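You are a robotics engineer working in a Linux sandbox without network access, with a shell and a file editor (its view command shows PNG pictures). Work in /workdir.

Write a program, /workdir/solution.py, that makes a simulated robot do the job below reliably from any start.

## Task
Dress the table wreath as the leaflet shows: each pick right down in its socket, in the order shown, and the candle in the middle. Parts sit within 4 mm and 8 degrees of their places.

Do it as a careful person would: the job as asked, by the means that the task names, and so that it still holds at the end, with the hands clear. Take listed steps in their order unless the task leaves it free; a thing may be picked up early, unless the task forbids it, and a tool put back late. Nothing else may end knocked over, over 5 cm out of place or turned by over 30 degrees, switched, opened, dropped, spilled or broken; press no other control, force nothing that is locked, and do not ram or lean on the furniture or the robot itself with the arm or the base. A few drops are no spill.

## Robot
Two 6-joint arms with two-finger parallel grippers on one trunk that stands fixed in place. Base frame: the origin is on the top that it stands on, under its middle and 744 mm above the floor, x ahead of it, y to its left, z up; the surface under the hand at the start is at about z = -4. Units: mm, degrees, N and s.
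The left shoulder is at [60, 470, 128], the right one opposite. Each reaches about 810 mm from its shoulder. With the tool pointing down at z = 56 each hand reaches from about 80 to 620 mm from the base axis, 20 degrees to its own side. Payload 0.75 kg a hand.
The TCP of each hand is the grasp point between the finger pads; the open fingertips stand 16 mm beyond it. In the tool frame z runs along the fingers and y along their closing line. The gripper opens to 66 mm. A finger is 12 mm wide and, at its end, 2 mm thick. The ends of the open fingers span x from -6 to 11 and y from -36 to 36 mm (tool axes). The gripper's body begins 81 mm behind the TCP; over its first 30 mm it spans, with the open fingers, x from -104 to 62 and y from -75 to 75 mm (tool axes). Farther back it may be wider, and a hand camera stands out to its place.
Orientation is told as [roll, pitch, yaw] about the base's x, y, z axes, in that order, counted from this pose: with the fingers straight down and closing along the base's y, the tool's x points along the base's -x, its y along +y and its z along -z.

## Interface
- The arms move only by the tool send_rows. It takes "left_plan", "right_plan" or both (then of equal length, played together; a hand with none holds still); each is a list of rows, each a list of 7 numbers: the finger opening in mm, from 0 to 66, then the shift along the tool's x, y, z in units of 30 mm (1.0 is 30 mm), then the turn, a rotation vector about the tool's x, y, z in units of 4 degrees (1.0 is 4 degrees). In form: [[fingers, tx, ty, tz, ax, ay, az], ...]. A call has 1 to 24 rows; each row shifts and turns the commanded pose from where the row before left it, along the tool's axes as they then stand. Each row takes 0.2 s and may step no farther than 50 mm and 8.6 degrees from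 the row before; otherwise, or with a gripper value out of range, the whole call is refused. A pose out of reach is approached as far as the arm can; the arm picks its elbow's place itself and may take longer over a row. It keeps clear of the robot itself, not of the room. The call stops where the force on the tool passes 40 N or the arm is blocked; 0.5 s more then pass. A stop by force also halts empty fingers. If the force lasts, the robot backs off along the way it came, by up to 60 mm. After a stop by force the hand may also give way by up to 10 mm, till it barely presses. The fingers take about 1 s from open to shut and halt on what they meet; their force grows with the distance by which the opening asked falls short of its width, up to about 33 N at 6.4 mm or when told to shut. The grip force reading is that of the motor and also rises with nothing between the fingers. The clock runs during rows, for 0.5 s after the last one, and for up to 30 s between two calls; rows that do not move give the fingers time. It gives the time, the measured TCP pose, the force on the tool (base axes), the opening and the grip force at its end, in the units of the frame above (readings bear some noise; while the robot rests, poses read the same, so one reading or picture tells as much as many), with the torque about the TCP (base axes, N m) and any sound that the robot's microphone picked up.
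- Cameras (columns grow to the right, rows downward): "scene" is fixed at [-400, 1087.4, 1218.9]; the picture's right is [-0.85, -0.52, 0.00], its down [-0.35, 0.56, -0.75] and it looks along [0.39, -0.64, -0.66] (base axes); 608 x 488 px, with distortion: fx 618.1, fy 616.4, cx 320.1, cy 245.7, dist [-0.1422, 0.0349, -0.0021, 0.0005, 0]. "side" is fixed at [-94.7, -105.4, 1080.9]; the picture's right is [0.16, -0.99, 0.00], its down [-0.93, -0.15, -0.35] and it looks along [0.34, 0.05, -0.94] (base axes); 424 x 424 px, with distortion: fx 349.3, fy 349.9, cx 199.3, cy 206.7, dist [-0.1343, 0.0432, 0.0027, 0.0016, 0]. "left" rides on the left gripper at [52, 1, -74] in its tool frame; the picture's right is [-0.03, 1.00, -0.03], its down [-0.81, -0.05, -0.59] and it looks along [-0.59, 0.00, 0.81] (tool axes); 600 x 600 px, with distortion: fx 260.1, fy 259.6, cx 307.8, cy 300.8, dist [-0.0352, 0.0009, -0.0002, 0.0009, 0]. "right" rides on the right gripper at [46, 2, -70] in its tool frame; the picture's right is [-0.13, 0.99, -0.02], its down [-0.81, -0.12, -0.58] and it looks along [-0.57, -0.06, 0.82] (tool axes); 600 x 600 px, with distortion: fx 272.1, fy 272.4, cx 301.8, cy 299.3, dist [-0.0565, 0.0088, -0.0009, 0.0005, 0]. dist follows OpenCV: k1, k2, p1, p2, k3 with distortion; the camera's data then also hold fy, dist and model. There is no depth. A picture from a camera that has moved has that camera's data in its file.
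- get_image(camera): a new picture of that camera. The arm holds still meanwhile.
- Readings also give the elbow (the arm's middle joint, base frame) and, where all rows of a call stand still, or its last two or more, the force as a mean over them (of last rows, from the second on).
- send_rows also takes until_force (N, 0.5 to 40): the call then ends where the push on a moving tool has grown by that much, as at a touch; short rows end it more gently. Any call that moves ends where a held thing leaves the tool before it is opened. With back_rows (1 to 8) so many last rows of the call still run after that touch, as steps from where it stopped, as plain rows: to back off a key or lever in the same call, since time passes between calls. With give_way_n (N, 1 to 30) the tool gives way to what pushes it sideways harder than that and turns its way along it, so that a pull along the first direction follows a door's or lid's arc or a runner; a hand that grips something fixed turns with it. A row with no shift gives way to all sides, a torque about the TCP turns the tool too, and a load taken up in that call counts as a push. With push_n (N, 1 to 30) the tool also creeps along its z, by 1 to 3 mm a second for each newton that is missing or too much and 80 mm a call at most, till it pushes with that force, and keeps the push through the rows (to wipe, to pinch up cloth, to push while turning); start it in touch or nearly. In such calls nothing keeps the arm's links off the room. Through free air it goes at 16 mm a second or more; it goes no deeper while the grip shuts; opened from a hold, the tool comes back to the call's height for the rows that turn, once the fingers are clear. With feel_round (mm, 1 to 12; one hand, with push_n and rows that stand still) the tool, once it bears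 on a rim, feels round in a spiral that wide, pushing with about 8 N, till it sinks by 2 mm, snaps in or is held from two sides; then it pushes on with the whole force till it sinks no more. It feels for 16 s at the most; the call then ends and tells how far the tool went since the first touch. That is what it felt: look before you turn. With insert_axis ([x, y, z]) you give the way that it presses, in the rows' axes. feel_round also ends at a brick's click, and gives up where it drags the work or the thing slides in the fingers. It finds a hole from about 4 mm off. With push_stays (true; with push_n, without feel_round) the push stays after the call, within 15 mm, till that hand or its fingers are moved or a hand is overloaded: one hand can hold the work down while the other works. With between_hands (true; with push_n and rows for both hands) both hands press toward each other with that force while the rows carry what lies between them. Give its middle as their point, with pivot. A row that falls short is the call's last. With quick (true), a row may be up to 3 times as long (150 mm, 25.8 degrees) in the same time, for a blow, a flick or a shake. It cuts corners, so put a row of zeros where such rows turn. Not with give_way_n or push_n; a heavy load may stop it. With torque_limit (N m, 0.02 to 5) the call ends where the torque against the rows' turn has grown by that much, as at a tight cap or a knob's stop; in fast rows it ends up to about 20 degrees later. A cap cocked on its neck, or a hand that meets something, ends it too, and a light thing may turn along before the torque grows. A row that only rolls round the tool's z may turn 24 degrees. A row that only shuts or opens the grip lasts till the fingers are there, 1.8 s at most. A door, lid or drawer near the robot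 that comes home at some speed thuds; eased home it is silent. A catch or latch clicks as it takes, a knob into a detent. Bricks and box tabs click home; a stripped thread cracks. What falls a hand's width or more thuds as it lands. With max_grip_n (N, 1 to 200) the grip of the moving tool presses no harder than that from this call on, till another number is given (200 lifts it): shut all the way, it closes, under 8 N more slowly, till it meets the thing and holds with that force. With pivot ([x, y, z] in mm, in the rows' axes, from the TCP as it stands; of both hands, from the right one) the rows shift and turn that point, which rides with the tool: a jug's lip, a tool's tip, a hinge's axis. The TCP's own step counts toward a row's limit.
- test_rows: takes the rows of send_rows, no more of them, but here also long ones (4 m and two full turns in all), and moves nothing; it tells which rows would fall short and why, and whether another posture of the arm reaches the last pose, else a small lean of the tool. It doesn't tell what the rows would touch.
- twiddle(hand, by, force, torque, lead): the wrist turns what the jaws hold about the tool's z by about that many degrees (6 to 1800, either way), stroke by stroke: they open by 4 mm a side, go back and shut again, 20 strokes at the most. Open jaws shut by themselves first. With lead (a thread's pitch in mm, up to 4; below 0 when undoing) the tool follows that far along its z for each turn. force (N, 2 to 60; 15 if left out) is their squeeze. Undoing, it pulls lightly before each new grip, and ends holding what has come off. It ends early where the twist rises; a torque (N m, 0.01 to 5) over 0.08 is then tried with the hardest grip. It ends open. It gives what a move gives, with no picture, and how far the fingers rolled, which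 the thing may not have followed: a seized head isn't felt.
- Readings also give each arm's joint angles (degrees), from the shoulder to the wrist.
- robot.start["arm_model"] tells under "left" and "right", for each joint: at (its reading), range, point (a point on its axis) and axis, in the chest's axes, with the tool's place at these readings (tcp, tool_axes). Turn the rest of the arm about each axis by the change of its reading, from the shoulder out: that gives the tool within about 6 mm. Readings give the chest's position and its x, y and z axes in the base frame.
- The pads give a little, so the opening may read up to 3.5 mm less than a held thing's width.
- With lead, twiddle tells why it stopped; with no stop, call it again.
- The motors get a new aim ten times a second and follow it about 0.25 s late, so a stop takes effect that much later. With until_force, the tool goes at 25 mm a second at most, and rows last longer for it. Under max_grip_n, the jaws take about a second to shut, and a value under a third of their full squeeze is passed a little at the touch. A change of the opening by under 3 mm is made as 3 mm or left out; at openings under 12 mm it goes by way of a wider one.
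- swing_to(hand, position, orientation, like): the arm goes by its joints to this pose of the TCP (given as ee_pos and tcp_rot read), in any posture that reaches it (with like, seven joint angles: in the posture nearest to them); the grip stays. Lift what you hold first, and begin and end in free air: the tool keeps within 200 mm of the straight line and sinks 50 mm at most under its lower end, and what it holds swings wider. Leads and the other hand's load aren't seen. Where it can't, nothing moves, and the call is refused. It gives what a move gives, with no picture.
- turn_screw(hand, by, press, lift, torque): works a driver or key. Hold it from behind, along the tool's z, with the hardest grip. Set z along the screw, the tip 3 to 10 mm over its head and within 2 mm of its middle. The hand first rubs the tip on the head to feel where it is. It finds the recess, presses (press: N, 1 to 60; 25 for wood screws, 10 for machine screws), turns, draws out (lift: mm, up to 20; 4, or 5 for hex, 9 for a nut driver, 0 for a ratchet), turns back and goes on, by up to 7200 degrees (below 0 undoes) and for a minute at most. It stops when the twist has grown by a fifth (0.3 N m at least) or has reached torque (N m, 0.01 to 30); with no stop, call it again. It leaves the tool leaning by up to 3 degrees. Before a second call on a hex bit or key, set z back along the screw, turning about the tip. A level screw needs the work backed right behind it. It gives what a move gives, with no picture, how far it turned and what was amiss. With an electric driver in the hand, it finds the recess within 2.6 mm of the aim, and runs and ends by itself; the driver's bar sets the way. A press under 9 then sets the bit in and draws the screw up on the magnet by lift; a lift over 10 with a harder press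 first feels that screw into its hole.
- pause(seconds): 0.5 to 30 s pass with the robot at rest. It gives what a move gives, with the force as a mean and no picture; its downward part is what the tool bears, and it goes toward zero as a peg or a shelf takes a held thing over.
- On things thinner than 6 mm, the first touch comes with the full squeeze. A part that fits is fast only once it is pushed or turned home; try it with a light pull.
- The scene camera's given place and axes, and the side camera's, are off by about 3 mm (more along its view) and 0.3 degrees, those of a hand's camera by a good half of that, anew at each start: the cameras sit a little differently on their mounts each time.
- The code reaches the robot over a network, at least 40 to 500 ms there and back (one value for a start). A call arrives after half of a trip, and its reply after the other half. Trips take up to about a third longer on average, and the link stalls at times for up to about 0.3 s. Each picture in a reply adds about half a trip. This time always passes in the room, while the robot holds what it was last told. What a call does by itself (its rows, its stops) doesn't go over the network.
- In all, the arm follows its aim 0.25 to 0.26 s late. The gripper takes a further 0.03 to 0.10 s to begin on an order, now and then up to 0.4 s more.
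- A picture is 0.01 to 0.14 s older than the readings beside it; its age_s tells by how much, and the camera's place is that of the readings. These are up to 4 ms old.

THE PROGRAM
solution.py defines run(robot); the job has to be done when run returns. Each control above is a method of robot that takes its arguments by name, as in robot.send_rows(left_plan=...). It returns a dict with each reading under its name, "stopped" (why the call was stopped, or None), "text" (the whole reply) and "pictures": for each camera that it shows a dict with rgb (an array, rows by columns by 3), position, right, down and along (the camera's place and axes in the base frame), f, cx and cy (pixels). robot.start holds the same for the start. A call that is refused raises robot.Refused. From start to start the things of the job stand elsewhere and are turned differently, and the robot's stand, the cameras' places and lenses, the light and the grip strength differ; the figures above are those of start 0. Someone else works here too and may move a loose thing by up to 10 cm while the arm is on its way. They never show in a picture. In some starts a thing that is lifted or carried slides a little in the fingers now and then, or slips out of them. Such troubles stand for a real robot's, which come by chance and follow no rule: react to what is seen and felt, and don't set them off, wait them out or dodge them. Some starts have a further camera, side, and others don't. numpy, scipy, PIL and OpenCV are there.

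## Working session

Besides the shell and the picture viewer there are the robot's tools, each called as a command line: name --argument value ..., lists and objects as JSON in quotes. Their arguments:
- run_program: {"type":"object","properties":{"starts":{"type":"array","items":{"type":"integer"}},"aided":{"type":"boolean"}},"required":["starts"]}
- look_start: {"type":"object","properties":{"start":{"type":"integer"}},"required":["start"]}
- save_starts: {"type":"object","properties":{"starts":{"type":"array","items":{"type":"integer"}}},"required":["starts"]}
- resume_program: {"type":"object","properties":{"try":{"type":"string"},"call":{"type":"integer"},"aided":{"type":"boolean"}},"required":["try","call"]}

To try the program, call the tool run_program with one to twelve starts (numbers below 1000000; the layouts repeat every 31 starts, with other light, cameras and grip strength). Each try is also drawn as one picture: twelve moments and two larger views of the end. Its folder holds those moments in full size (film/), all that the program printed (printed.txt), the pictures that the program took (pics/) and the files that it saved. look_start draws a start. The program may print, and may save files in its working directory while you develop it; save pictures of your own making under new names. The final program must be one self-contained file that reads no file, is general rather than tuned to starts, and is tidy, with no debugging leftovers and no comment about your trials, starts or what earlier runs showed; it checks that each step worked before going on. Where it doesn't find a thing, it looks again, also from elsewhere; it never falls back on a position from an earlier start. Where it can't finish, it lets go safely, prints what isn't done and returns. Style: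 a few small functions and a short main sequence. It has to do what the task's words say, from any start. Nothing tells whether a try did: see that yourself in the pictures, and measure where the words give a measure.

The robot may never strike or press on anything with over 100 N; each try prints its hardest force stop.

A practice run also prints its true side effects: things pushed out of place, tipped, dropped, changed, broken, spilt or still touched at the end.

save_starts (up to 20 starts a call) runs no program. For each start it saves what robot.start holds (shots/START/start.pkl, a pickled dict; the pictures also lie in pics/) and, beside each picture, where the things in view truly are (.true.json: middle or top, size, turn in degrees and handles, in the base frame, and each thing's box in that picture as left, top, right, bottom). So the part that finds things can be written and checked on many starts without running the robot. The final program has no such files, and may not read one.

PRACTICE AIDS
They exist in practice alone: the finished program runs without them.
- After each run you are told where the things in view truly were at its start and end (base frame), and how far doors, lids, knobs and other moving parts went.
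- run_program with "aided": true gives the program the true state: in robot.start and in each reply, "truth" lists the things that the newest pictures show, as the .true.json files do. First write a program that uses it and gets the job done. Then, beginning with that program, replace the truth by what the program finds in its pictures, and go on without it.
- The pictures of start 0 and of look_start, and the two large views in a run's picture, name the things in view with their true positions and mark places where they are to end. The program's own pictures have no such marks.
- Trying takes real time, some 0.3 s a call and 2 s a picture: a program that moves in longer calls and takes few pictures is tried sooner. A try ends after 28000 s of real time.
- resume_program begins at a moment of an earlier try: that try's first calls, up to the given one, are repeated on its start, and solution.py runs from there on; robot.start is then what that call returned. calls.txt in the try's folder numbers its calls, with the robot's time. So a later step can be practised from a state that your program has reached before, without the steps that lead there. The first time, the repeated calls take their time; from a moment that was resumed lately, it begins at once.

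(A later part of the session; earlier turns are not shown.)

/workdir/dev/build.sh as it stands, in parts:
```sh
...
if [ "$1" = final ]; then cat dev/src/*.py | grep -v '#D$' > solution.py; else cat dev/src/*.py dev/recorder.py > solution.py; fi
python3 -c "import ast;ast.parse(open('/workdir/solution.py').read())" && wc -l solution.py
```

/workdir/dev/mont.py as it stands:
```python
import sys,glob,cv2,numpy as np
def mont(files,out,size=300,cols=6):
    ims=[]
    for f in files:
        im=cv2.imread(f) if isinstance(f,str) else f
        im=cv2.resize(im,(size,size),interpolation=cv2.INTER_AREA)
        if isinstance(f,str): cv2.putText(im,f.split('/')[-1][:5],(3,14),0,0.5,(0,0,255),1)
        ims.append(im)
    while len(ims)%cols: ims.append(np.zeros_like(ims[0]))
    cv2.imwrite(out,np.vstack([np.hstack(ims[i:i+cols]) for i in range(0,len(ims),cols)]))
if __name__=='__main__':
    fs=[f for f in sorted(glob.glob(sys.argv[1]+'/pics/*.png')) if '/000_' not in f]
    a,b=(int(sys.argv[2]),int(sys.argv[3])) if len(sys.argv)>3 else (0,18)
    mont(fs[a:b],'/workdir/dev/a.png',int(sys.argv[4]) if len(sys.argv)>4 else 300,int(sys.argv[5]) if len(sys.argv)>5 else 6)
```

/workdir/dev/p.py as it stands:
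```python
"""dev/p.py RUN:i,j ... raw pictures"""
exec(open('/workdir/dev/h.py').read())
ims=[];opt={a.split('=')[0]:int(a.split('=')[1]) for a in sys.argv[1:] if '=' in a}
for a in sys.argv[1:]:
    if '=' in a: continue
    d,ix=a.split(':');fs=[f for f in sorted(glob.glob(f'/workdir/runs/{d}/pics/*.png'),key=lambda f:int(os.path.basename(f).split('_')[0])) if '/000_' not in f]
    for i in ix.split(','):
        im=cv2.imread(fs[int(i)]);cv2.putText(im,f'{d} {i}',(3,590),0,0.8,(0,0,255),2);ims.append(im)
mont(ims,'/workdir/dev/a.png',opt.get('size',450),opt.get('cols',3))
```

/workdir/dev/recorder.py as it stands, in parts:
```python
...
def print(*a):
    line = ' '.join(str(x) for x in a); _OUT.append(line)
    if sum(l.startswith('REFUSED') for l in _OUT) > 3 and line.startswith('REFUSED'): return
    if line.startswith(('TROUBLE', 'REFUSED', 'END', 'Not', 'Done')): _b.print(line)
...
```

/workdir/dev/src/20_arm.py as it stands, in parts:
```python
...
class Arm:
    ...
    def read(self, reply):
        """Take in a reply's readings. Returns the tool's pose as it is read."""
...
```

View /workdir/dev/a.png

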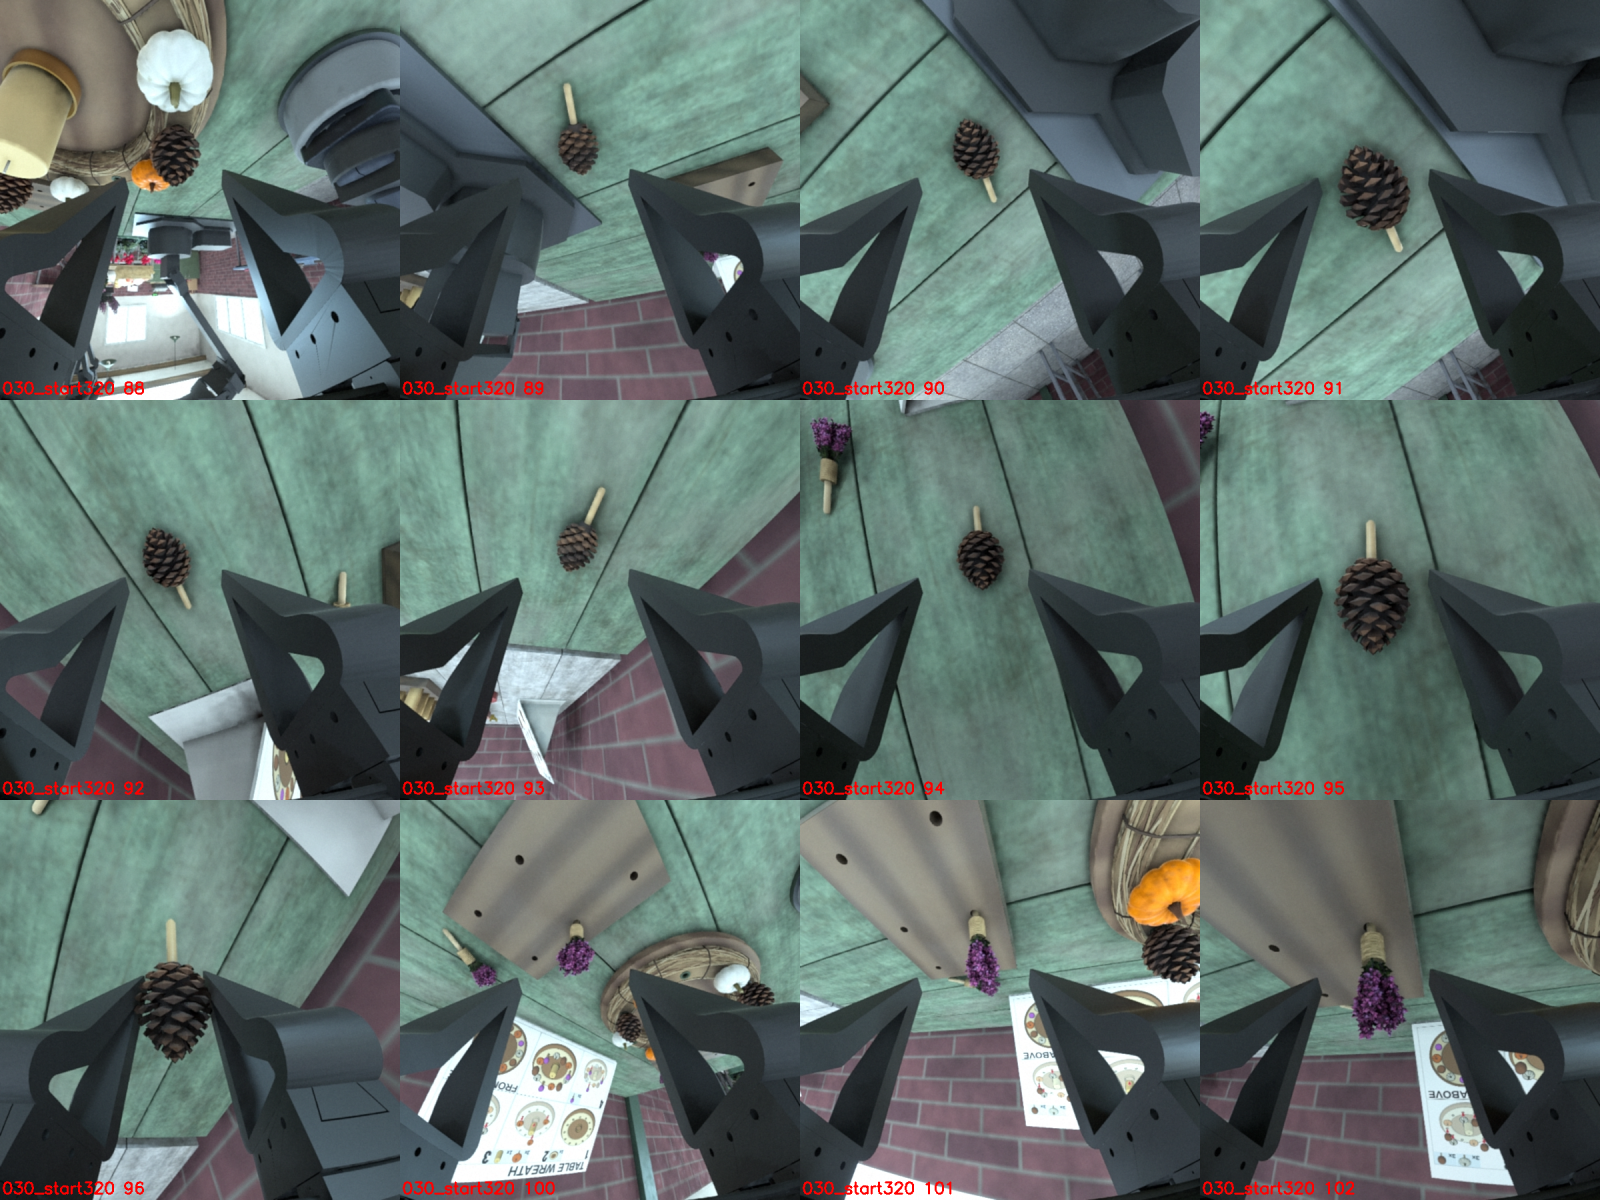

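```bash
cd /workdir && python3 - <<'E'
import cv2,numpy as np
ims=[cv2.imread(f'runs/030_start320/film/{n}') for n in ('08_722s.png','09_844s.png','10_997s.png')]
print(ims[0].shape)
h,w=ims[0].shape[:2]
ims=[cv2.resize(im[int(.35*h):int(.9*h),int(.2*w):int(.65*w)],None,fx=2,fy=2,interpolation=cv2.INTER_CUBIC) for im in ims]
cv2.imwrite('dev/a.png',np.hstack(ims))
E
cat dev/recorder.py; cat dev/h.py
```

```text
(400, 640, 3)


import pickle as _pickle, time as _time, traceback as _tb, sys as _sys, builtins as _b
np.set_printoptions(precision=1, suppress=True, linewidth=190)
GL, TR, DUMPS, _OUT, _M = [], [], [], [], []
_HALF={'pu':33,'go':34.5,'pi':41.5,'he':47.5,'ca':40}
def print(*a):
    line = ' '.join(str(x) for x in a); _OUT.append(line)
    if sum(l.startswith('REFUSED') for l in _OUT) > 3 and line.startswith('REFUSED'): return
    if line.startswith(('TROUBLE', 'REFUSED', 'END', 'Not', 'Done')): _b.print(line)
def check(part, scene):
    tr = REC.truth
    if not tr: return ''
    if not _M:
        T = [t for t in REC.start['truth'] if 'wreath' in t['name']][0]; W = scene.wreath
        R = turn('z', (W.phase - T['yaw'] + 15) % 30 - 15); _M.append(pose(R, W.middle - R @ np.r_[T['centre'][:2], T['foot_top_z'][1]]))
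    mid = part.foot + part.axis * part.scale * _HALF[part.kind.name[:2]]
    c = [(carry(_M[0], np.array([t['centre']]))[0] - mid, t['tilt']) for t in tr if part.kind.name in t['name']]
    if not c: return 'truth: none'
    d, t = min(c, key=lambda x: length(x[0]))
    return f'truth {d} tilt {t} mine {angle_between(part.axis, UP):.0f}'
def dump(view, part, mouth=None):
    DUMPS.append((REC.pics - 1, KINDS.index(part.kind), part.scale, part.frame, mouth, view.arm.error)); _OUT[-1] += f' pic{REC.pics - 1}'
def note_held(view, now, plain):
    print("      held", now.middle, now.foot, "moved", now.foot - view.arm.held.foot, round(plain, 2)); dump(view, now.at(view.tool @ now.frame))
_measure = measure
def measure(view, scene, held):
    r = _measure(view, scene, held); note_held(view, *r); return r
class _Recorder:
    def __init__(s, robot):
        s._r = robot; s.start = robot.start; s.Refused = robot.Refused; s.log = [('start', {}, s._strip(robot.start))]; s.pics = 0; s.truth = robot.start.get('truth')
    def _strip(s, o):
        o = dict(o); o['pictures'] = {c: {k: v for k, v in p.items() if k != 'rgb'} for c, p in o.get('pictures', {}).items()}; return o
    def __getattr__(s, name):
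        def call(**kw):
            try: o = getattr(s._r, name)(**kw)
            except s.Refused as e:
                s.log.append((name, kw, str(e))); raise
            if name == 'get_image': s.pics += 1; s.truth = o.get('truth')
            s.log.append((name, kw, s._strip(o))); return o
        return call
_run = run
def run(robot):
    global REC
    REC = _Recorder(robot); t0 = _time.time()
    try: _run(REC)
    finally:
        _pickle.dump(REC.log, open('log.pkl', 'wb')); _pickle.dump((GL, DUMPS), open('dbg.pkl', 'wb'))
        open('out.txt', 'w').write('\n'.join(_OUT) + f'\nwall {_time.time()-t0:.0f} cpu {_time.process_time():.0f}\n')
"""offline harness"""
import glob,pickle,json,os,sys,time,numpy as np,cv2
np.set_printoptions(precision=2,suppress=True,linewidth=190)
for _f in sorted(glob.glob('/workdir/dev/src/*.py')): exec(compile(open(_f).read(),_f,'exec'))
sys.path.insert(0,'/workdir/dev')
from mont import mont
class Fake:
    def __init__(s,start): s.start=start
def rgbof(f): return cv2.imread(f)[...,::-1].copy()
def load_run(d):
    d=d if '/' in d else '/workdir/runs/'+d
    L=pickle.load(open(d+'/log.pkl','rb'))
    rob=Fake(L[0][2]);arms={n:Arm(rob,n) for n in('left','right')}
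    fs=[f for f in sorted(glob.glob(d+'/pics/*.png'),key=lambda f:int(os.path.basename(f).split('_')[0])) if '/000_' not in f]
    views=[];tr=list(L[0][2].get('truth',[]))
    for (n,kw,o),f in zip([l for l in L if l[0]=='get_image'],fs):
        c=kw['camera'];p=dict(o['pictures'][c],rgb=rgbof(f));v=View(arms[c],p);v.file=f;v.truth=o.get('truth',[]);views.append(v)
        for t in v.truth:
            if not any(t['name']==u['name'] and np.linalg.norm(np.subtract(t['centre'],u['centre']))<5 for u in tr): tr.append(t)
    return list(arms.values()),views,tr
SURVEYS=sorted(os.path.basename(d) for d in glob.glob('/workdir/runs/00[89]_*'))
def load_cal(d):
    arms,views,tr=load_run(d);w,es=pickle.load(open(f'/workdir/runs/{d}/cal.pkl','rb'))
    for a,e in zip(arms,es): a.error=e
    for v in views: v.place();v.classify(Wreath(w).table)
    return arms,views,tr,Wreath(w)
def to_mine(tr,W):
    T=[t for t in tr if 'wreath' in t['name']][0]
    R=turn('z',(W.phase-T['yaw']+15)%30-15)
    return pose(R,W.middle-R@np.r_[T['centre'][:2],T['foot_top_z'][1]])

PAL=np.float32([(0,120,0),(255,120,0),(0,230,230),(0,140,255),(255,255,255),(0,0,255),(255,0,255),(90,90,90),(120,255,200)])
def paint(v): return np.uint8(v.colour/255.@PAL)
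def bgr(v): return np.uint8(v.rgb[...,::-1]).copy()
KN={'pumpkin':PUMPKIN,'gourd':GOURD,'pine':CONE,'heather':HEATHER,'pillar':CANDLE}
HALF={'pu':33,'go':34.5,'pi':41.5,'he':47.5,'ca':40}
def crop(v,p,size=220,span=60,parts=None,img=None,mid=None):
    """virtual pinhole camera looking at the part, with outlines"""
    mid=p.foot+p.axis*HALF[p.kind.name[:2]]*p.scale if mid is None else mid
    z=unit(mid-v.eye);x=unit(np.cross(z,UP+[1e-3,0,0]));y=np.cross(z,x);D=length(mid-v.eye)
    st=np.linspace(-span,span,size);pts=mid+st[None,:,None]*x+st[:,None,None]*y
    im=cv2.remap(bgr(v) if img is None else img,np.float32(v.project(pts)[0]),None,cv2.INTER_CUBIC)
    for q,col in zip([p] if parts is None else parts,[(255,255,0),(0,0,255)]):
        for b in q.kind.bodies:
            r=outline(v,q,b)[0]-v.eye;uv=(np.c_[r@x,r@y]/(r@z)[:,None]*D+span)/(2*span)*(size-1)
            for u in np.round(uv).astype(int):
                if 0<=u.min() and u.max()<size: im[u[1],u[0]]=col
    return im

def surveys(d):
    """arms, wreath (calibrated), and the list of surveys (lists of lazily built views) of a run"""
    d='/workdir/runs/'+d
    L=pickle.load(open(d+'/log.pkl','rb'));rob=Fake(L[0][2]);arms={n:Arm(rob,n) for n in('left','right')}
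    fs=[f for f in sorted(glob.glob(d+'/pics/*.png'),key=lambda f:int(os.path.basename(f).split('_')[0])) if '/000_' not in f]
    P=[];op={}
    for k,(n,kw,o) in enumerate(L):
        if isinstance(o,str): continue
        op={s:o.get(s+'_opening',op.get(s)) for s in arms}
        if n=='get_image': P.append((k,kw['camera'],o,op[kw['camera']]))
    def view(i):
        k,c,o,opening=P[i];arms[c].opening=opening;v=View(arms[c],dict(o['pictures'][c],rgb=rgbof(fs[i])));v.truth=o.get('truth',[]);v.call=k;return v
    S=[i for i in range(len(P)-21) if [p[1] for p in P[i:i+22]]==['left']*11+['right']*11 and P[i+21][0]-P[i][0]<80 and i+21<len(fs)]
    if not os.path.exists(d+'/cal.pkl'):
        vs=[view(i) for i in range(22)];W=calibrate(vs)
        for v in vs: v.place()
        pickle.dump((face_front(W,vs).values,[a.error for a in arms.values()]),open(d+'/cal.pkl','wb'))
    w,es=pickle.load(open(d+'/cal.pkl','rb'))
    for a,e in zip(arms.values(),es): a.error=e
    W=Wreath(w)
    for i in (0,11): view(i).classify(W.table)
    return list(arms.values()),W,S,lambda i:view(i).classify(W.table)
def truth_of(views):
    tr=[]
    for v in views:
        for t in v.truth:
            if not any(t['name']==u['name'] and np.linalg.norm(np.subtract(t['centre'],u['centre']))<5 for u in tr): tr.append(t)
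    return tr
```

View /workdir/dev/a.png

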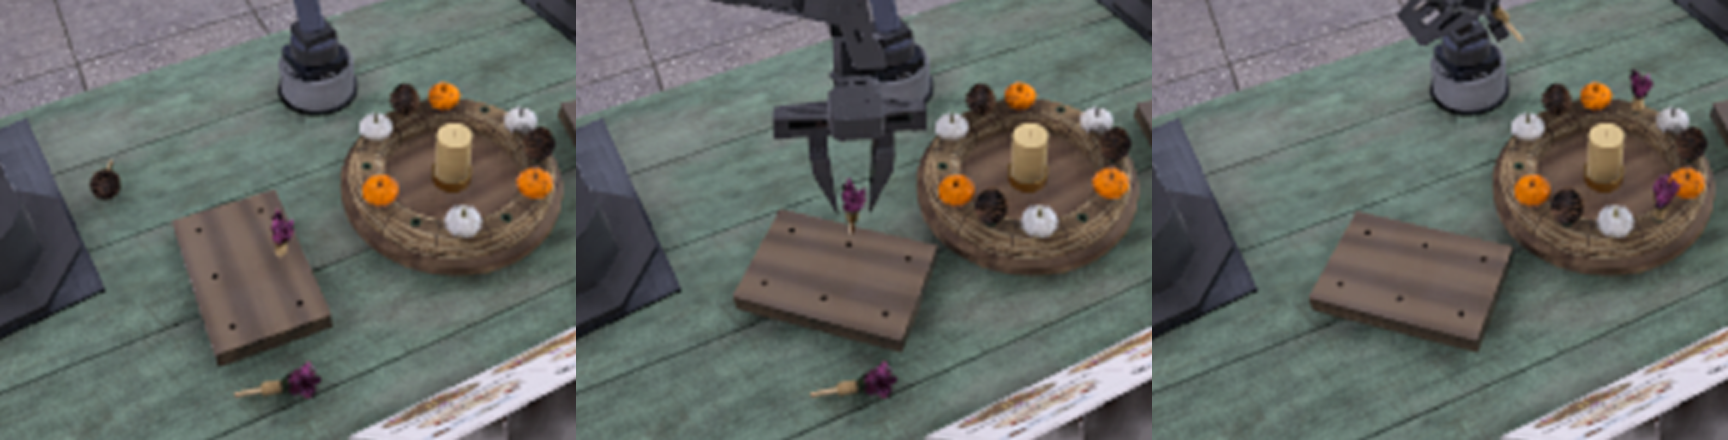

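```bash
cd /workdir && cp solution.py dev/final_030.py && cat > solution.py <<'E'
import numpy as np
from scipy.spatial.transform import Rotation
def show(o, tag):
    print(tag, o['t'], o['right_ee_pos'], o['right_tcp_rot'], o['right_contact_force'], o['right_opening'])
    for t in o.get('truth', []):
        if ('holder' in t['name'] or 'heather' in t['name']) and t['centre'][1] < -100 and t['centre'][0] < 330:
            print('   ', t['name'], t['centre'], t.get('yaw'), t.get('tilt'), t.get('foot_top_z'))
def run(robot):
    show(robot.start, 'start')
    o = robot.get_image(camera='right'); show(o, 'pic')
    o = robot.pause(seconds=0.5)
    R = Rotation.from_euler('xyz', o['right_tcp_rot'], degrees=True).as_matrix() @ np.diag([-1., 1, -1])
    for k in range(8):
        o = robot.send_rows(right_plan=[[0, *(R.T @ [0, 0, 6] / 30), 0, 0, 0]])
        print(o['right_ee_pos'], o['right_tcp_rot'], o['right_contact_force'], o['right_opening'])
        p = robot.get_image(camera='right')
        show({**o, 'truth': p.get('truth', [])}, k)
E
python3 - <<'E'
s=open('/workdir/solution.py').read()
s=s.replace("print(tag, o['t'], o['right_ee_pos'], o['right_tcp_rot'], o['right_contact_force'], o['right_opening'])","print(tag, *[o.get(k) for k in ('t','right_ee_pos','right_tcp_rot','right_contact_force','right_opening')])").replace("        print(o['right_ee_pos'], o['right_tcp_rot'], o['right_contact_force'], o['right_opening'])\n","")
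open('/workdir/solution.py','w').write(s)
E
```

```text
(no output)
```

resume_program --try "030_start320" --call 599 --aided true

```text
start 320: the program ran to its end; ended at 852 s after 18 calls; force stops 0; side effects: pick heather2 is still touched; pick holder b does not stay where it was left; picture: runs/031_start320/film.png
truly, at the start (base frame, mm): straw wreath middle [247.0, 49.0, 18.0], turned -89.0 degrees; pumpkin pick middle [174.0, -174.0, 29.0], turned -78.0 degrees; pine cone pick middle [19.0, -306.0, 10.0], turned 62.0 degrees; gourd pick middle [318.0, 238.0, 30.0], turned -87.0 degrees; heather pick middle [379.0, -256.0, 6.0], turned 157.0 degrees; pumpkin pick middle [301.0, -267.0, 29.0], turned -127.0 degrees; pine cone pick middle [232.0, -257.0, 37.0], turned -175.0 degrees; gourd pick middle [340.0, 308.0, 30.0], turned 119.0 degrees; heather pick middle [382.0, 215.0, 42.0], turned 172.0 degrees; pumpkin pick middle [406.0, 287.0, 29.0], turned -159.0 degrees; pine cone pick middle [274.0, 329.0, 37.0], turned -148.0 degrees; gourd pick middle [266.0, -443.0, 27.0], turned -94.0 degrees; heather pick middle [243.0, -181.0, 42.0], turned -4.0 degrees; pillar candle middle [103.0, 258.0, 32.0], turned -125.0 degrees; pick holder middle [329.0, 273.0, 7.0], turned -108.0 degrees; pick holder middle [237.0, -220.0, 7.0], turned -98.0 degrees
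truly, at the end (base frame, mm): straw wreath middle [247.0, 49.0, 18.0], turned -89.0 degrees; pumpkin pick middle [248.0, -52.0, 44.0], turned -61.0 degrees; pine cone pick middle [298.0, -38.0, 52.0], turned 90.0 degrees; gourd pick middle [336.0, 0.0, 45.0], turned 159.0 degrees; heather pick middle [379.0, -256.0, 6.0], turned 157.0 degrees; pumpkin pick middle [157.0, 98.0, 44.0], turned 167.0 degrees; pine cone pick middle [146.0, 46.0, 52.0], turned 155.0 degrees; gourd pick middle [245.0, 151.0, 45.0], turned -91.0 degrees; heather pick middle [381.0, 216.0, 42.0], turned 172.0 degrees; pumpkin pick middle [334.0, 102.0, 44.0], turned -119.0 degrees; pine cone pick middle [295.0, 138.0, 52.0], turned 142.0 degrees; gourd pick middle [159.0, -4.0, 45.0], turned 138.0 degrees; heather pick middle [244.0, -180.0, 76.0], turned -5.0 degrees; pillar candle middle [247.0, 49.0, 50.0], turned -79.0 degrees; pick holder middle [254.0, -214.0, 34.0], turned -62.0 degrees; leaflet middle [569.0, -29.0, 121.0], turned -95.0 degrees
start 841.6 [246.2, -180.6, 65.3] [-6.1, -24.5, -20.6] [-1.7, -5.6, 3.5] 30.8
    heather pick [247.0, -179.0, 42.0] -4.0 8 [-5.0, 89.0]
    pick holder [238.0, -218.0, 7.0] -99.0 0 [-5.0, 20.0]
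pic None None None None None
    heather pick [247.0, -179.0, 42.0] -4.0 8 [-5.0, 89.0]
    pick holder [238.0, -218.0, 7.0] -99.0 0 [-5.0, 20.0]
0 843.9 [245.5, -181.6, 65.8] [-6.5, -24.4, -20.6] [-1.7, -4.8, -5.7] 30.8
    heather pick [246.0, -180.0, 43.0] -4.0 8 [-4.0, 90.0]
    pick holder [238.0, -220.0, 8.0] -98.0 0 [-5.0, 21.0]
1 845.0 [245.0, -183.1, 68.0] [-7.4, -24.4, -20.3] [-0.8, -1.4, -7.5] 30.8
    heather pick [246.0, -182.0, 45.0] -4.0 9 [-3.0, 92.0]
    pick holder [239.0, -222.0, 10.0] -95.0 2 [-5.0, 26.0]
2 846.2 [245.0, -183.9, 70.3] [-8.1, -24.4, -20.1] [-0.8, -0.9, -8.8] 30.8
    heather pick [246.0, -183.0, 47.0] -4.0 9 [0.0, 95.0]
    pick holder [241.0, -223.0, 12.0] -91.0 3 [-5.0, 30.0]
3 847.4 [244.9, -183.9, 75.0] [-8.3, -24.4, -19.9] [0.4, -0.4, -9.5] 30.8
    heather pick [246.0, -183.0, 52.0] -4.0 10 [4.0, 100.0]
    pick holder [244.0, -223.0, 16.0] -85.0 5 [-5.0, 37.0]
4 848.5 [245.2, -183.5, 80.8] [-8.3, -24.4, -19.9] [0.1, 0.3, -8.9] 30.8
    heather pick [245.0, -182.0, 58.0] -5.0 10 [10.0, 106.0]
    pick holder [247.0, -222.0, 21.0] -80.0 7 [-5.0, 47.0]
5 849.6 [244.9, -183.6, 86.5] [-8.3, -24.4, -20.1] [0.3, -0.3, -8.5] 30.8
    heather pick [244.0, -182.0, 64.0] -5.0 10 [16.0, 111.0]
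    pick holder [247.0, -220.0, 25.0] -78.0 9 [-5.0, 56.0]
6 850.8 [245.0, -183.4, 92.4] [-8.4, -24.4, -19.9] [0.4, 0.9, -8.7] 30.8
    heather pick [244.0, -181.0, 70.0] -5.0 11 [22.0, 118.0]
    pick holder [250.0, -218.0, 30.0] -71.0 12 [-5.0, 66.0]
7 852.0 [245.3, -182.6, 98.3] [-8.3, -24.4, -19.9] [1.1, 0.6, -8.7] 30.8
    heather pick [244.0, -180.0, 76.0] -5.0 11 [28.0, 124.0]
    pick holder [253.0, -214.0, 34.0] -63.0 14 [-5.0, 74.0]
```

```bash
cd /workdir && cat > solution.py <<'E'
import numpy as np
from scipy.spatial.transform import Rotation
def show(robot, o, tag):
    p = robot.get_image(camera='right')
    s = [f"{t['name'][:7]} {t['centre']} yaw {t.get('yaw')} tilt {t.get('tilt')}" for t in p.get('truth', [])
         if ('holder' in t['name'] or 'heather' in t['name']) and t['centre'][1] < -100 and t['centre'][0] < 330]
    print(tag, o.get('right_tcp_rot'), o.get('right_opening'), o.get('right_finger_force'), *s)
def run(robot):
    o = robot.pause(seconds=0.5); show(robot, o, 'open')
    R = Rotation.from_euler('xyz', o['right_tcp_rot'], degrees=True).as_matrix() @ np.diag([-1., 1, -1])
    o = robot.send_rows(right_plan=[[0] * 7] * 3, max_grip_n=4); show(robot, o, 'shut')
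    for k in range(4):
        o = robot.send_rows(right_plan=[[0, *(R.T @ [0, 0, 6] / 30), 0, 0, 0]] * 2); show(robot, o, k)
    o = robot.send_rows(right_plan=[[0] * 7] * 3, max_grip_n=14); show(robot, o, 'tight')
E
```

```text
(no output)
```

resume_program --try "030_start320" --call 598 --aided true

```text
start 320: the program ran to its end; ended at 851 s after 14 calls; force stops 0; side effects: pick heather2 is still touched; picture: runs/032_start320/film.png
truly, at the start (base frame, mm): straw wreath middle [247.0, 49.0, 18.0], turned -89.0 degrees; pumpkin pick middle [174.0, -174.0, 29.0], turned -78.0 degrees; pine cone pick middle [19.0, -306.0, 10.0], turned 62.0 degrees; gourd pick middle [318.0, 238.0, 30.0], turned -87.0 degrees; heather pick middle [379.0, -256.0, 6.0], turned 157.0 degrees; pumpkin pick middle [301.0, -267.0, 29.0], turned -127.0 degrees; pine cone pick middle [232.0, -257.0, 37.0], turned -175.0 degrees; gourd pick middle [340.0, 308.0, 30.0], turned 119.0 degrees; heather pick middle [382.0, 215.0, 42.0], turned 172.0 degrees; pumpkin pick middle [406.0, 287.0, 29.0], turned -159.0 degrees; pine cone pick middle [274.0, 329.0, 37.0], turned -148.0 degrees; gourd pick middle [266.0, -443.0, 27.0], turned -94.0 degrees; heather pick middle [243.0, -181.0, 42.0], turned -4.0 degrees; pillar candle middle [103.0, 258.0, 32.0], turned -125.0 degrees; pick holder middle [329.0, 273.0, 7.0], turned -108.0 degrees; pick holder middle [237.0, -220.0, 7.0], turned -98.0 degrees
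truly, at the end (base frame, mm): straw wreath middle [247.0, 49.0, 18.0], turned -89.0 degrees; pumpkin pick middle [248.0, -52.0, 44.0], turned -61.0 degrees; pine cone pick middle [298.0, -38.0, 52.0], turned 90.0 degrees; gourd pick middle [336.0, 0.0, 45.0], turned 159.0 degrees; heather pick middle [379.0, -256.0, 6.0], turned 157.0 degrees; pumpkin pick middle [157.0, 98.0, 44.0], turned 167.0 degrees; pine cone pick middle [146.0, 46.0, 52.0], turned 155.0 degrees; gourd pick middle [245.0, 151.0, 45.0], turned -91.0 degrees; heather pick middle [381.0, 216.0, 42.0], turned 172.0 degrees; pumpkin pick middle [334.0, 102.0, 44.0], turned -119.0 degrees; pine cone pick middle [295.0, 138.0, 52.0], turned 142.0 degrees; gourd pick middle [159.0, -4.0, 45.0], turned 138.0 degrees; heather pick middle [247.0, -179.0, 80.0], turned -4.0 degrees; pillar candle middle [247.0, 49.0, 50.0], turned -79.0 degrees; pick holder middle [238.0, -218.0, 7.0], turned -99.0 degrees; leaflet middle [569.0, -29.0, 121.0], turned -95.0 degrees
open [-6.1, -24.5, -20.6] 62.5 0.1 heather [247.0, -179.0, 42.0] yaw -4.0 tilt 8 pick ho [238.0, -218.0, 7.0] yaw -99.0 tilt 0
shut [-6.1, -24.5, -20.6] 31.5 3.2 heather [247.0, -179.0, 42.0] yaw -4.0 tilt 8 pick ho [238.0, -218.0, 7.0] yaw -99.0 tilt 0
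0 [-7.4, -24.5, -19.9] 31.2 2.9 heather [247.0, -180.0, 46.0] yaw -4.0 tilt 7 pick ho [238.0, -218.0, 7.0] yaw -99.0 tilt 0
1 [-8.0, -24.6, -19.7] 31.2 2.9 heather [247.0, -180.0, 56.0] yaw -4.0 tilt 7 pick ho [238.0, -218.0, 7.0] yaw -99.0 tilt 0
2 [-8.0, -24.6, -19.8] 31.2 2.4 heather [247.0, -179.0, 68.0] yaw -4.0 tilt 7 pick ho [238.0, -218.0, 7.0] yaw -99.0 tilt 0
3 [-8.0, -24.6, -19.7] 31.2 2.8 heather [248.0, -180.0, 80.0] yaw -5.0 tilt 7 pick ho [238.0, -218.0, 7.0] yaw -99.0 tilt 0
tight [-8.0, -24.5, -19.6] 30.8 12.2 heather [247.0, -179.0, 80.0] yaw -4.0 tilt 7 pick ho [238.0, -218.0, 7.0] yaw -99.0 tilt 0
```

```bash
cd /workdir && sed -i 's/max_grip_n=4/max_grip_n=7/' solution.py; for s in 322 318 323; do echo $s; grep get_image runs/030_start$s/calls.txt | awk '{printf "%d:%d ", NR-1, $2}'; echo; done | cut -c1-2400
```

```text
322
0:12 1:16 2:19 3:23 4:26 5:29 6:33 7:37 8:40 9:44 10:49 11:58 12:61 13:64 14:68 15:72 16:75 17:79 18:82 19:85 20:89 21:94 22:132 23:136 24:142 25:153 26:163 27:180 28:192 29:206 30:216 31:235 32:245 33:261 34:270 35:288 36:299 37:315 38:323 39:339 40:349 41:380 42:391 43:394 44:397 45:401 46:405 47:408 48:411 49:415 50:419 51:423 52:427 53:436 54:439 55:442 56:446 57:449 58:452 59:456 60:460 61:463 62:468 63:472 64:508 65:516 66:521 67:530 68:537 69:548 70:552 71:560 72:564 73:570 74:579 75:586 76:597 77:602 78:614 79:624 80:629 81:638 82:647 83:659 84:663 85:671 86:677 87:682 88:690 89:700 90:710 91:714 92:726 93:730 94:735 95:746 96:755 97:766 98:770 99:778 100:783 101:788 102:802 103:808 104:819 105:823 106:836 107:840 108:846 109:854 110:861 111:874 112:878 113:887 114:892 115:897 116:908 117:916 118:926 119:930 120:940 121:946 122:951 123:961 124:971 125:983 126:987 127:999 128:1005 129:1011 130:1020 131:1029 132:1040 133:1044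 134:1053 135:1057 136:1062 137:1076 138:1083 139:1095 140:1099 141:1110 142:1114 143:1120 144:1133 145:1140 146:1152 147:1156 148:1176 149:1181 150:1187 151:1209 152:1215 153:1224 154:1230 155:1242 156:1251 157:1267 158:1279 159:1295 160:1305 161:1322 162:1333 163:1350 164:1360 165:1378 166:1387 167:1405 168:1415 169:1432 170:1442 171:1471 172:1486 173:1489 174:1492 175:1496 176:1500 177:1503 178:1506 179:1510 180:1513 181:1518 182:1522 183:1533 184:1537 185:1539 186:1543 187:1547 188:1551 189:1554 190:1558 191:1561 192:1565 193:1570 194:1601 195:1609 196:1615 197:1625 198:1634 199:1646 200:1650 201:1660 202:1663 203:1666 204:1670 205:1674 206:1677 207:1680 208:1685 209:1688 210:1692 211:1697 212:1707 213:1710 214:1713 215:1717 216:1720 217:1723 218:1726 219:1730 220:1734 221:1738 222:1743 223:1782 224:1786 225:1796 226:1800 227:1803 228:1807 229:1810 230:1813 231:1816 232:1820 233:1824 234:1828 235:1832 236:1840 237:1843 238:1846 239:1850 240:1853 241:1856 242:1860 243:1864 244:1867 245:1872 246:1876 247:1916 248:1919 249:1924 250:1936 251:1946 252:1961 253:1972 254:1989 255:2000 256:2014 257:2024 258:2037 259:2042 260:2052 261:2055 262:2058 263:2062 264:2066 265:2069 266:2072 267:2076 268:2080 269:2084 270:2089 271:2098 272:2101 273:2105 274:2108 275:2112 276:2115 277:2118 278:2122 279:2126 280:2130 281:2135 
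318
0:14 1:18 2:22 3:27 4:31 5:35 6:39 7:43 8:47 9:52 10:58 11:68 12:72 13:75 14:80 15:85 16:89 17:93 18:97 19:101 20:107 21:111 22:150 23:155 24:162 25:175 26:183 27:198 28:203 29:216 30:221 31:228 32:239 33:248 34:262 35:267 36:274 37:278 38:285 39:295 40:306 41:323 42:332 43:345 44:350 45:363 46:370 47:376 48:388 49:400 50:414 51:419 52:433 53:439 54:446 55:457 56:468 57:481 58:486 59:495 60:500 61:507 62:522 63:538 64:552 65:557 66:568 67:573 68:580 69:596 70:605 71:621 72:626 73:640 74:645 75:652 76:662 77:673 78:687 79:692 80:700 81:706 82:713 83:729 84:738 85:752 86:757 87:766 88:771 89:778 90:795 91:809 92:827 93:837 94:852 95:857 96:875 97:880 98:887 99:899 100:913 101:928 102:933 103:942 104:949 105:956 106:972 107:987 108:1003 109:1012 110:1025 111:1030 112:1049 113:1054 114:1061 115:1086 116:1091 117:1095 118:1100 119:1104 120:1108 121:1112 122:1117 123:1121 124:1126 125:1131 126:1142 127:1146 128:1150 129:1154 130:1159 131:1162 132:1166 133:1172 134:1176 135:1181 136:1186 137:1225 138:1233 139:1239 140:1262 141:1267 142:1273 143:1280 144:1290 145:1304 146:1318 147:1323 148:1336 149:1341 150:1345 151:1349 152:1353 153:1357 154:1361 155:1366 156:1371 157:1375 158:1380 159:1390 160:1395 161:1399 162:1403 163:1407 164:1411 165:1416 166:1420 167:1424 168:1429 169:1434 
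323
0:14 1:18 2:22 3:26 4:30 5:34 6:38 7:42 8:46 9:51 10:56 11:65 12:69 13:72 14:77 15:81 16:85 17:89 18:93 19:97 20:102 21:106 22:144 23:149 24:155 25:167 26:178 27:191 28:196 29:207 30:213 31:219 32:232 33:241 34:255 35:260 36:274 37:279 38:285 39:298 40:308 41:324 42:334 43:349 44:354 45:370 46:377 47:383 48:396 49:407 50:419 51:425 52:435 53:440 54:447 55:463 56:472 57:484 58:489 59:503 60:508 61:514 62:528 63:536 64:551 65:556 66:564 67:568 68:574 69:590 70:598 71:611 72:615 73:628 74:633 75:639 76:650 77:658 78:672 79:677 80:692 81:703 82:724 83:728 84:731 85:736 86:740 87:743 88:748 89:752 90:756 91:761 92:766 93:775 94:778 95:782 96:786 97:791 98:794 99:798 100:802 101:806 102:811 103:816 104:846 105:858 106:879 107:882 108:886 109:891 110:894 111:898 112:902 113:907 114:910 115:915 116:920 117:929 118:933 119:936 120:940 121:944 122:948 123:952 124:956 125:960 126:964 127:970 128:1000 129:1011 130:1017 131:1034 132:1044 133:1060 134:1069 135:1083 136:1091 137:1101 138:1113 139:1121 140:1129 141:1145 142:1156 143:1168 144:1173 145:1187 146:1194 147:1201 148:1217 149:1226 150:1239 151:1244 152:1260 153:1265 154:1271 155:1282 156:1291 157:1306 158:1310 159:1319 160:1326 161:1332 162:1343 163:1353 164:1368 165:1376 166:1390 167:1395 168:1408 169:1414 170:1420 171:1437 172:1445 173:1457 174:1462 175:1475 176:1479 177:1483 178:1487 179:1491 180:1495 181:1499 182:1503 183:1507 184:1512 185:1517 186:1527 187:1531 188:1535 189:1539 190:1544 191:1548 192:1552 193:1556 194:1560 195:1565 196:1570 
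```

resume_program --try "030_start320" --call 598 --aided true

```text
start 320: the program ran to its end; ended at 851 s after 14 calls; force stops 0; side effects: pick heather2 is still touched; picture: runs/033_start320/film.png
truly, at the start (base frame, mm): straw wreath middle [247.0, 49.0, 18.0], turned -89.0 degrees; pumpkin pick middle [174.0, -174.0, 29.0], turned -78.0 degrees; pine cone pick middle [19.0, -306.0, 10.0], turned 62.0 degrees; gourd pick middle [318.0, 238.0, 30.0], turned -87.0 degrees; heather pick middle [379.0, -256.0, 6.0], turned 157.0 degrees; pumpkin pick middle [301.0, -267.0, 29.0], turned -127.0 degrees; pine cone pick middle [232.0, -257.0, 37.0], turned -175.0 degrees; gourd pick middle [340.0, 308.0, 30.0], turned 119.0 degrees; heather pick middle [382.0, 215.0, 42.0], turned 172.0 degrees; pumpkin pick middle [406.0, 287.0, 29.0], turned -159.0 degrees; pine cone pick middle [274.0, 329.0, 37.0], turned -148.0 degrees; gourd pick middle [266.0, -443.0, 27.0], turned -94.0 degrees; heather pick middle [243.0, -181.0, 42.0], turned -4.0 degrees; pillar candle middle [103.0, 258.0, 32.0], turned -125.0 degrees; pick holder middle [329.0, 273.0, 7.0], turned -108.0 degrees; pick holder middle [237.0, -220.0, 7.0], turned -98.0 degrees
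truly, at the end (base frame, mm): straw wreath middle [247.0, 49.0, 18.0], turned -89.0 degrees; pumpkin pick middle [248.0, -52.0, 44.0], turned -61.0 degrees; pine cone pick middle [298.0, -38.0, 52.0], turned 90.0 degrees; gourd pick middle [336.0, 0.0, 45.0], turned 159.0 degrees; heather pick middle [379.0, -256.0, 6.0], turned 157.0 degrees; pumpkin pick middle [157.0, 98.0, 44.0], turned 167.0 degrees; pine cone pick middle [146.0, 46.0, 52.0], turned 155.0 degrees; gourd pick middle [245.0, 151.0, 45.0], turned -91.0 degrees; heather pick middle [381.0, 216.0, 42.0], turned 172.0 degrees; pumpkin pick middle [334.0, 102.0, 44.0], turned -119.0 degrees; pine cone pick middle [295.0, 138.0, 52.0], turned 142.0 degrees; gourd pick middle [159.0, -4.0, 45.0], turned 138.0 degrees; heather pick middle [247.0, -179.0, 81.0], turned -4.0 degrees; pillar candle middle [247.0, 49.0, 50.0], turned -79.0 degrees; pick holder middle [238.0, -218.0, 7.0], turned -99.0 degrees; leaflet middle [569.0, -29.0, 121.0], turned -95.0 degrees
open [-6.1, -24.5, -20.6] 62.5 0.1 heather [247.0, -179.0, 42.0] yaw -4.0 tilt 8 pick ho [238.0, -218.0, 7.0] yaw -99.0 tilt 0
shut [-6.1, -24.5, -20.6] 31.2 4.5 heather [247.0, -179.0, 42.0] yaw -4.0 tilt 8 pick ho [238.0, -218.0, 7.0] yaw -99.0 tilt 0
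0 [-7.4, -24.5, -20.0] 31.0 4.1 heather [247.0, -180.0, 46.0] yaw -4.0 tilt 7 pick ho [238.0, -218.0, 7.0] yaw -99.0 tilt 0
1 [-8.0, -24.6, -19.7] 31.0 4.1 heather [247.0, -180.0, 56.0] yaw -4.0 tilt 7 pick ho [238.0, -218.0, 7.0] yaw -99.0 tilt 0
2 [-7.9, -24.6, -19.7] 31.0 4.4 heather [248.0, -180.0, 68.0] yaw -4.0 tilt 7 pick ho [238.0, -218.0, 7.0] yaw -99.0 tilt 0
3 [-8.0, -24.6, -19.7] 31.0 4.5 heather [248.0, -180.0, 80.0] yaw -4.0 tilt 7 pick ho [238.0, -218.0, 7.0] yaw -99.0 tilt 0
tight [-8.0, -24.5, -19.6] 30.6 13.1 heather [247.0, -179.0, 81.0] yaw -4.0 tilt 7 pick ho [238.0, -218.0, 7.0] yaw -99.0 tilt 0
```

View /workdir/runs/030_start322/film.png

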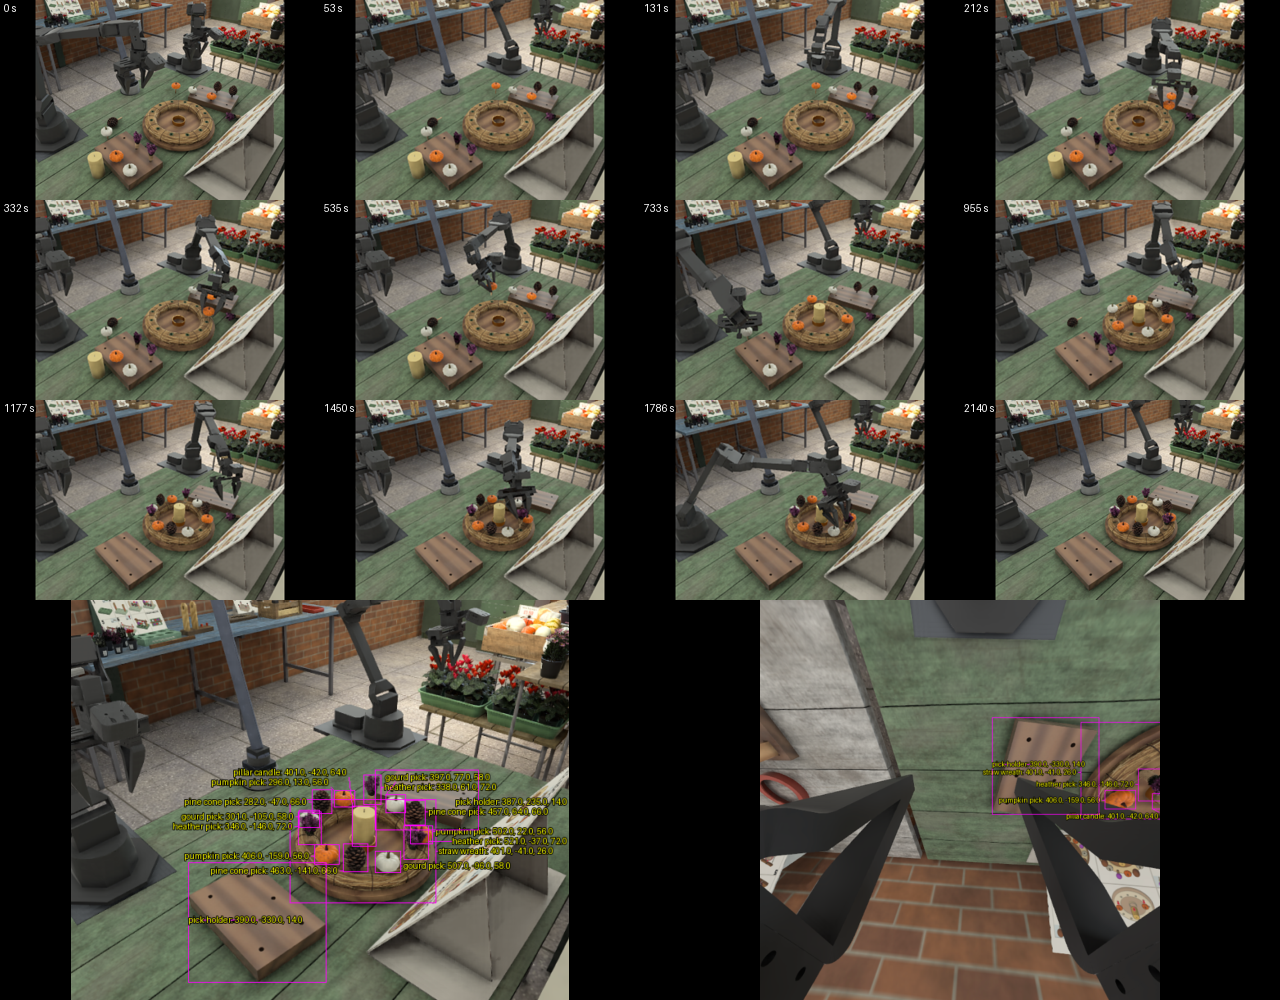

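```bash
cd /workdir && sed -i 's/max_grip_n=7/max_grip_n=14/' solution.py; python3 dev/p.py 030_start322:26,27,29,33,39,40,41,154,155,157,163,169 size=400 cols=4
```

```text
(no output)
```

resume_program --try "030_start320" --call 598 --aided true

```text
start 320: the program ran to its end; ended at 850 s after 14 calls; force stops 0; side effects: pick heather2 is still touched; pick holder b does not stay where it was left; picture: runs/034_start320/film.png
truly, at the start (base frame, mm): straw wreath middle [247.0, 49.0, 18.0], turned -89.0 degrees; pumpkin pick middle [174.0, -174.0, 29.0], turned -78.0 degrees; pine cone pick middle [19.0, -306.0, 10.0], turned 62.0 degrees; gourd pick middle [318.0, 238.0, 30.0], turned -87.0 degrees; heather pick middle [379.0, -256.0, 6.0], turned 157.0 degrees; pumpkin pick middle [301.0, -267.0, 29.0], turned -127.0 degrees; pine cone pick middle [232.0, -257.0, 37.0], turned -175.0 degrees; gourd pick middle [340.0, 308.0, 30.0], turned 119.0 degrees; heather pick middle [382.0, 215.0, 42.0], turned 172.0 degrees; pumpkin pick middle [406.0, 287.0, 29.0], turned -159.0 degrees; pine cone pick middle [274.0, 329.0, 37.0], turned -148.0 degrees; gourd pick middle [266.0, -443.0, 27.0], turned -94.0 degrees; heather pick middle [243.0, -181.0, 42.0], turned -4.0 degrees; pillar candle middle [103.0, 258.0, 32.0], turned -125.0 degrees; pick holder middle [329.0, 273.0, 7.0], turned -108.0 degrees; pick holder middle [237.0, -220.0, 7.0], turned -98.0 degrees
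truly, at the end (base frame, mm): straw wreath middle [247.0, 49.0, 18.0], turned -89.0 degrees; pumpkin pick middle [248.0, -52.0, 44.0], turned -61.0 degrees; pine cone pick middle [298.0, -38.0, 52.0], turned 90.0 degrees; gourd pick middle [336.0, 0.0, 45.0], turned 159.0 degrees; heather pick middle [379.0, -256.0, 6.0], turned 157.0 degrees; pumpkin pick middle [157.0, 98.0, 44.0], turned 167.0 degrees; pine cone pick middle [146.0, 46.0, 52.0], turned 155.0 degrees; gourd pick middle [245.0, 151.0, 45.0], turned -91.0 degrees; heather pick middle [381.0, 216.0, 42.0], turned 172.0 degrees; pumpkin pick middle [334.0, 102.0, 44.0], turned -119.0 degrees; pine cone pick middle [295.0, 138.0, 52.0], turned 142.0 degrees; gourd pick middle [159.0, -4.0, 45.0], turned 138.0 degrees; heather pick middle [244.0, -181.0, 77.0], turned -5.0 degrees; pillar candle middle [247.0, 49.0, 50.0], turned -79.0 degrees; pick holder middle [260.0, -211.0, 32.0], turned -52.0 degrees; leaflet middle [569.0, -29.0, 121.0], turned -95.0 degrees
open [-6.1, -24.5, -20.6] 62.5 0.1 heather [247.0, -179.0, 42.0] yaw -4.0 tilt 8 pick ho [238.0, -218.0, 7.0] yaw -99.0 tilt 0
shut [-6.1, -24.5, -20.6] 30.8 13.3 heather [247.0, -179.0, 42.0] yaw -4.0 tilt 8 pick ho [238.0, -218.0, 7.0] yaw -99.0 tilt 0
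0 [-7.3, -24.4, -20.3] 30.8 13.1 heather [246.0, -181.0, 45.0] yaw -4.0 tilt 9 pick ho [239.0, -222.0, 11.0] yaw -94.0 tilt 2
1 [-8.3, -24.4, -19.8] 30.8 13.2 heather [246.0, -182.0, 53.0] yaw -4.0 tilt 10 pick ho [245.0, -222.0, 17.0] yaw -85.0 tilt 6
2 [-8.4, -24.4, -19.9] 30.8 13.6 heather [245.0, -181.0, 64.0] yaw -5.0 tilt 10 pick ho [248.0, -220.0, 26.0] yaw -77.0 tilt 10
3 [-8.3, -24.4, -19.8] 30.8 13.7 heather [244.0, -181.0, 77.0] yaw -5.0 tilt 11 pick ho [253.0, -216.0, 36.0] yaw -65.0 tilt 15
tight [-8.4, -24.3, -19.8] 30.8 12.8 heather [244.0, -181.0, 77.0] yaw -5.0 tilt 11 pick ho [259.0, -211.0, 32.0] yaw -53.0 tilt 14
```

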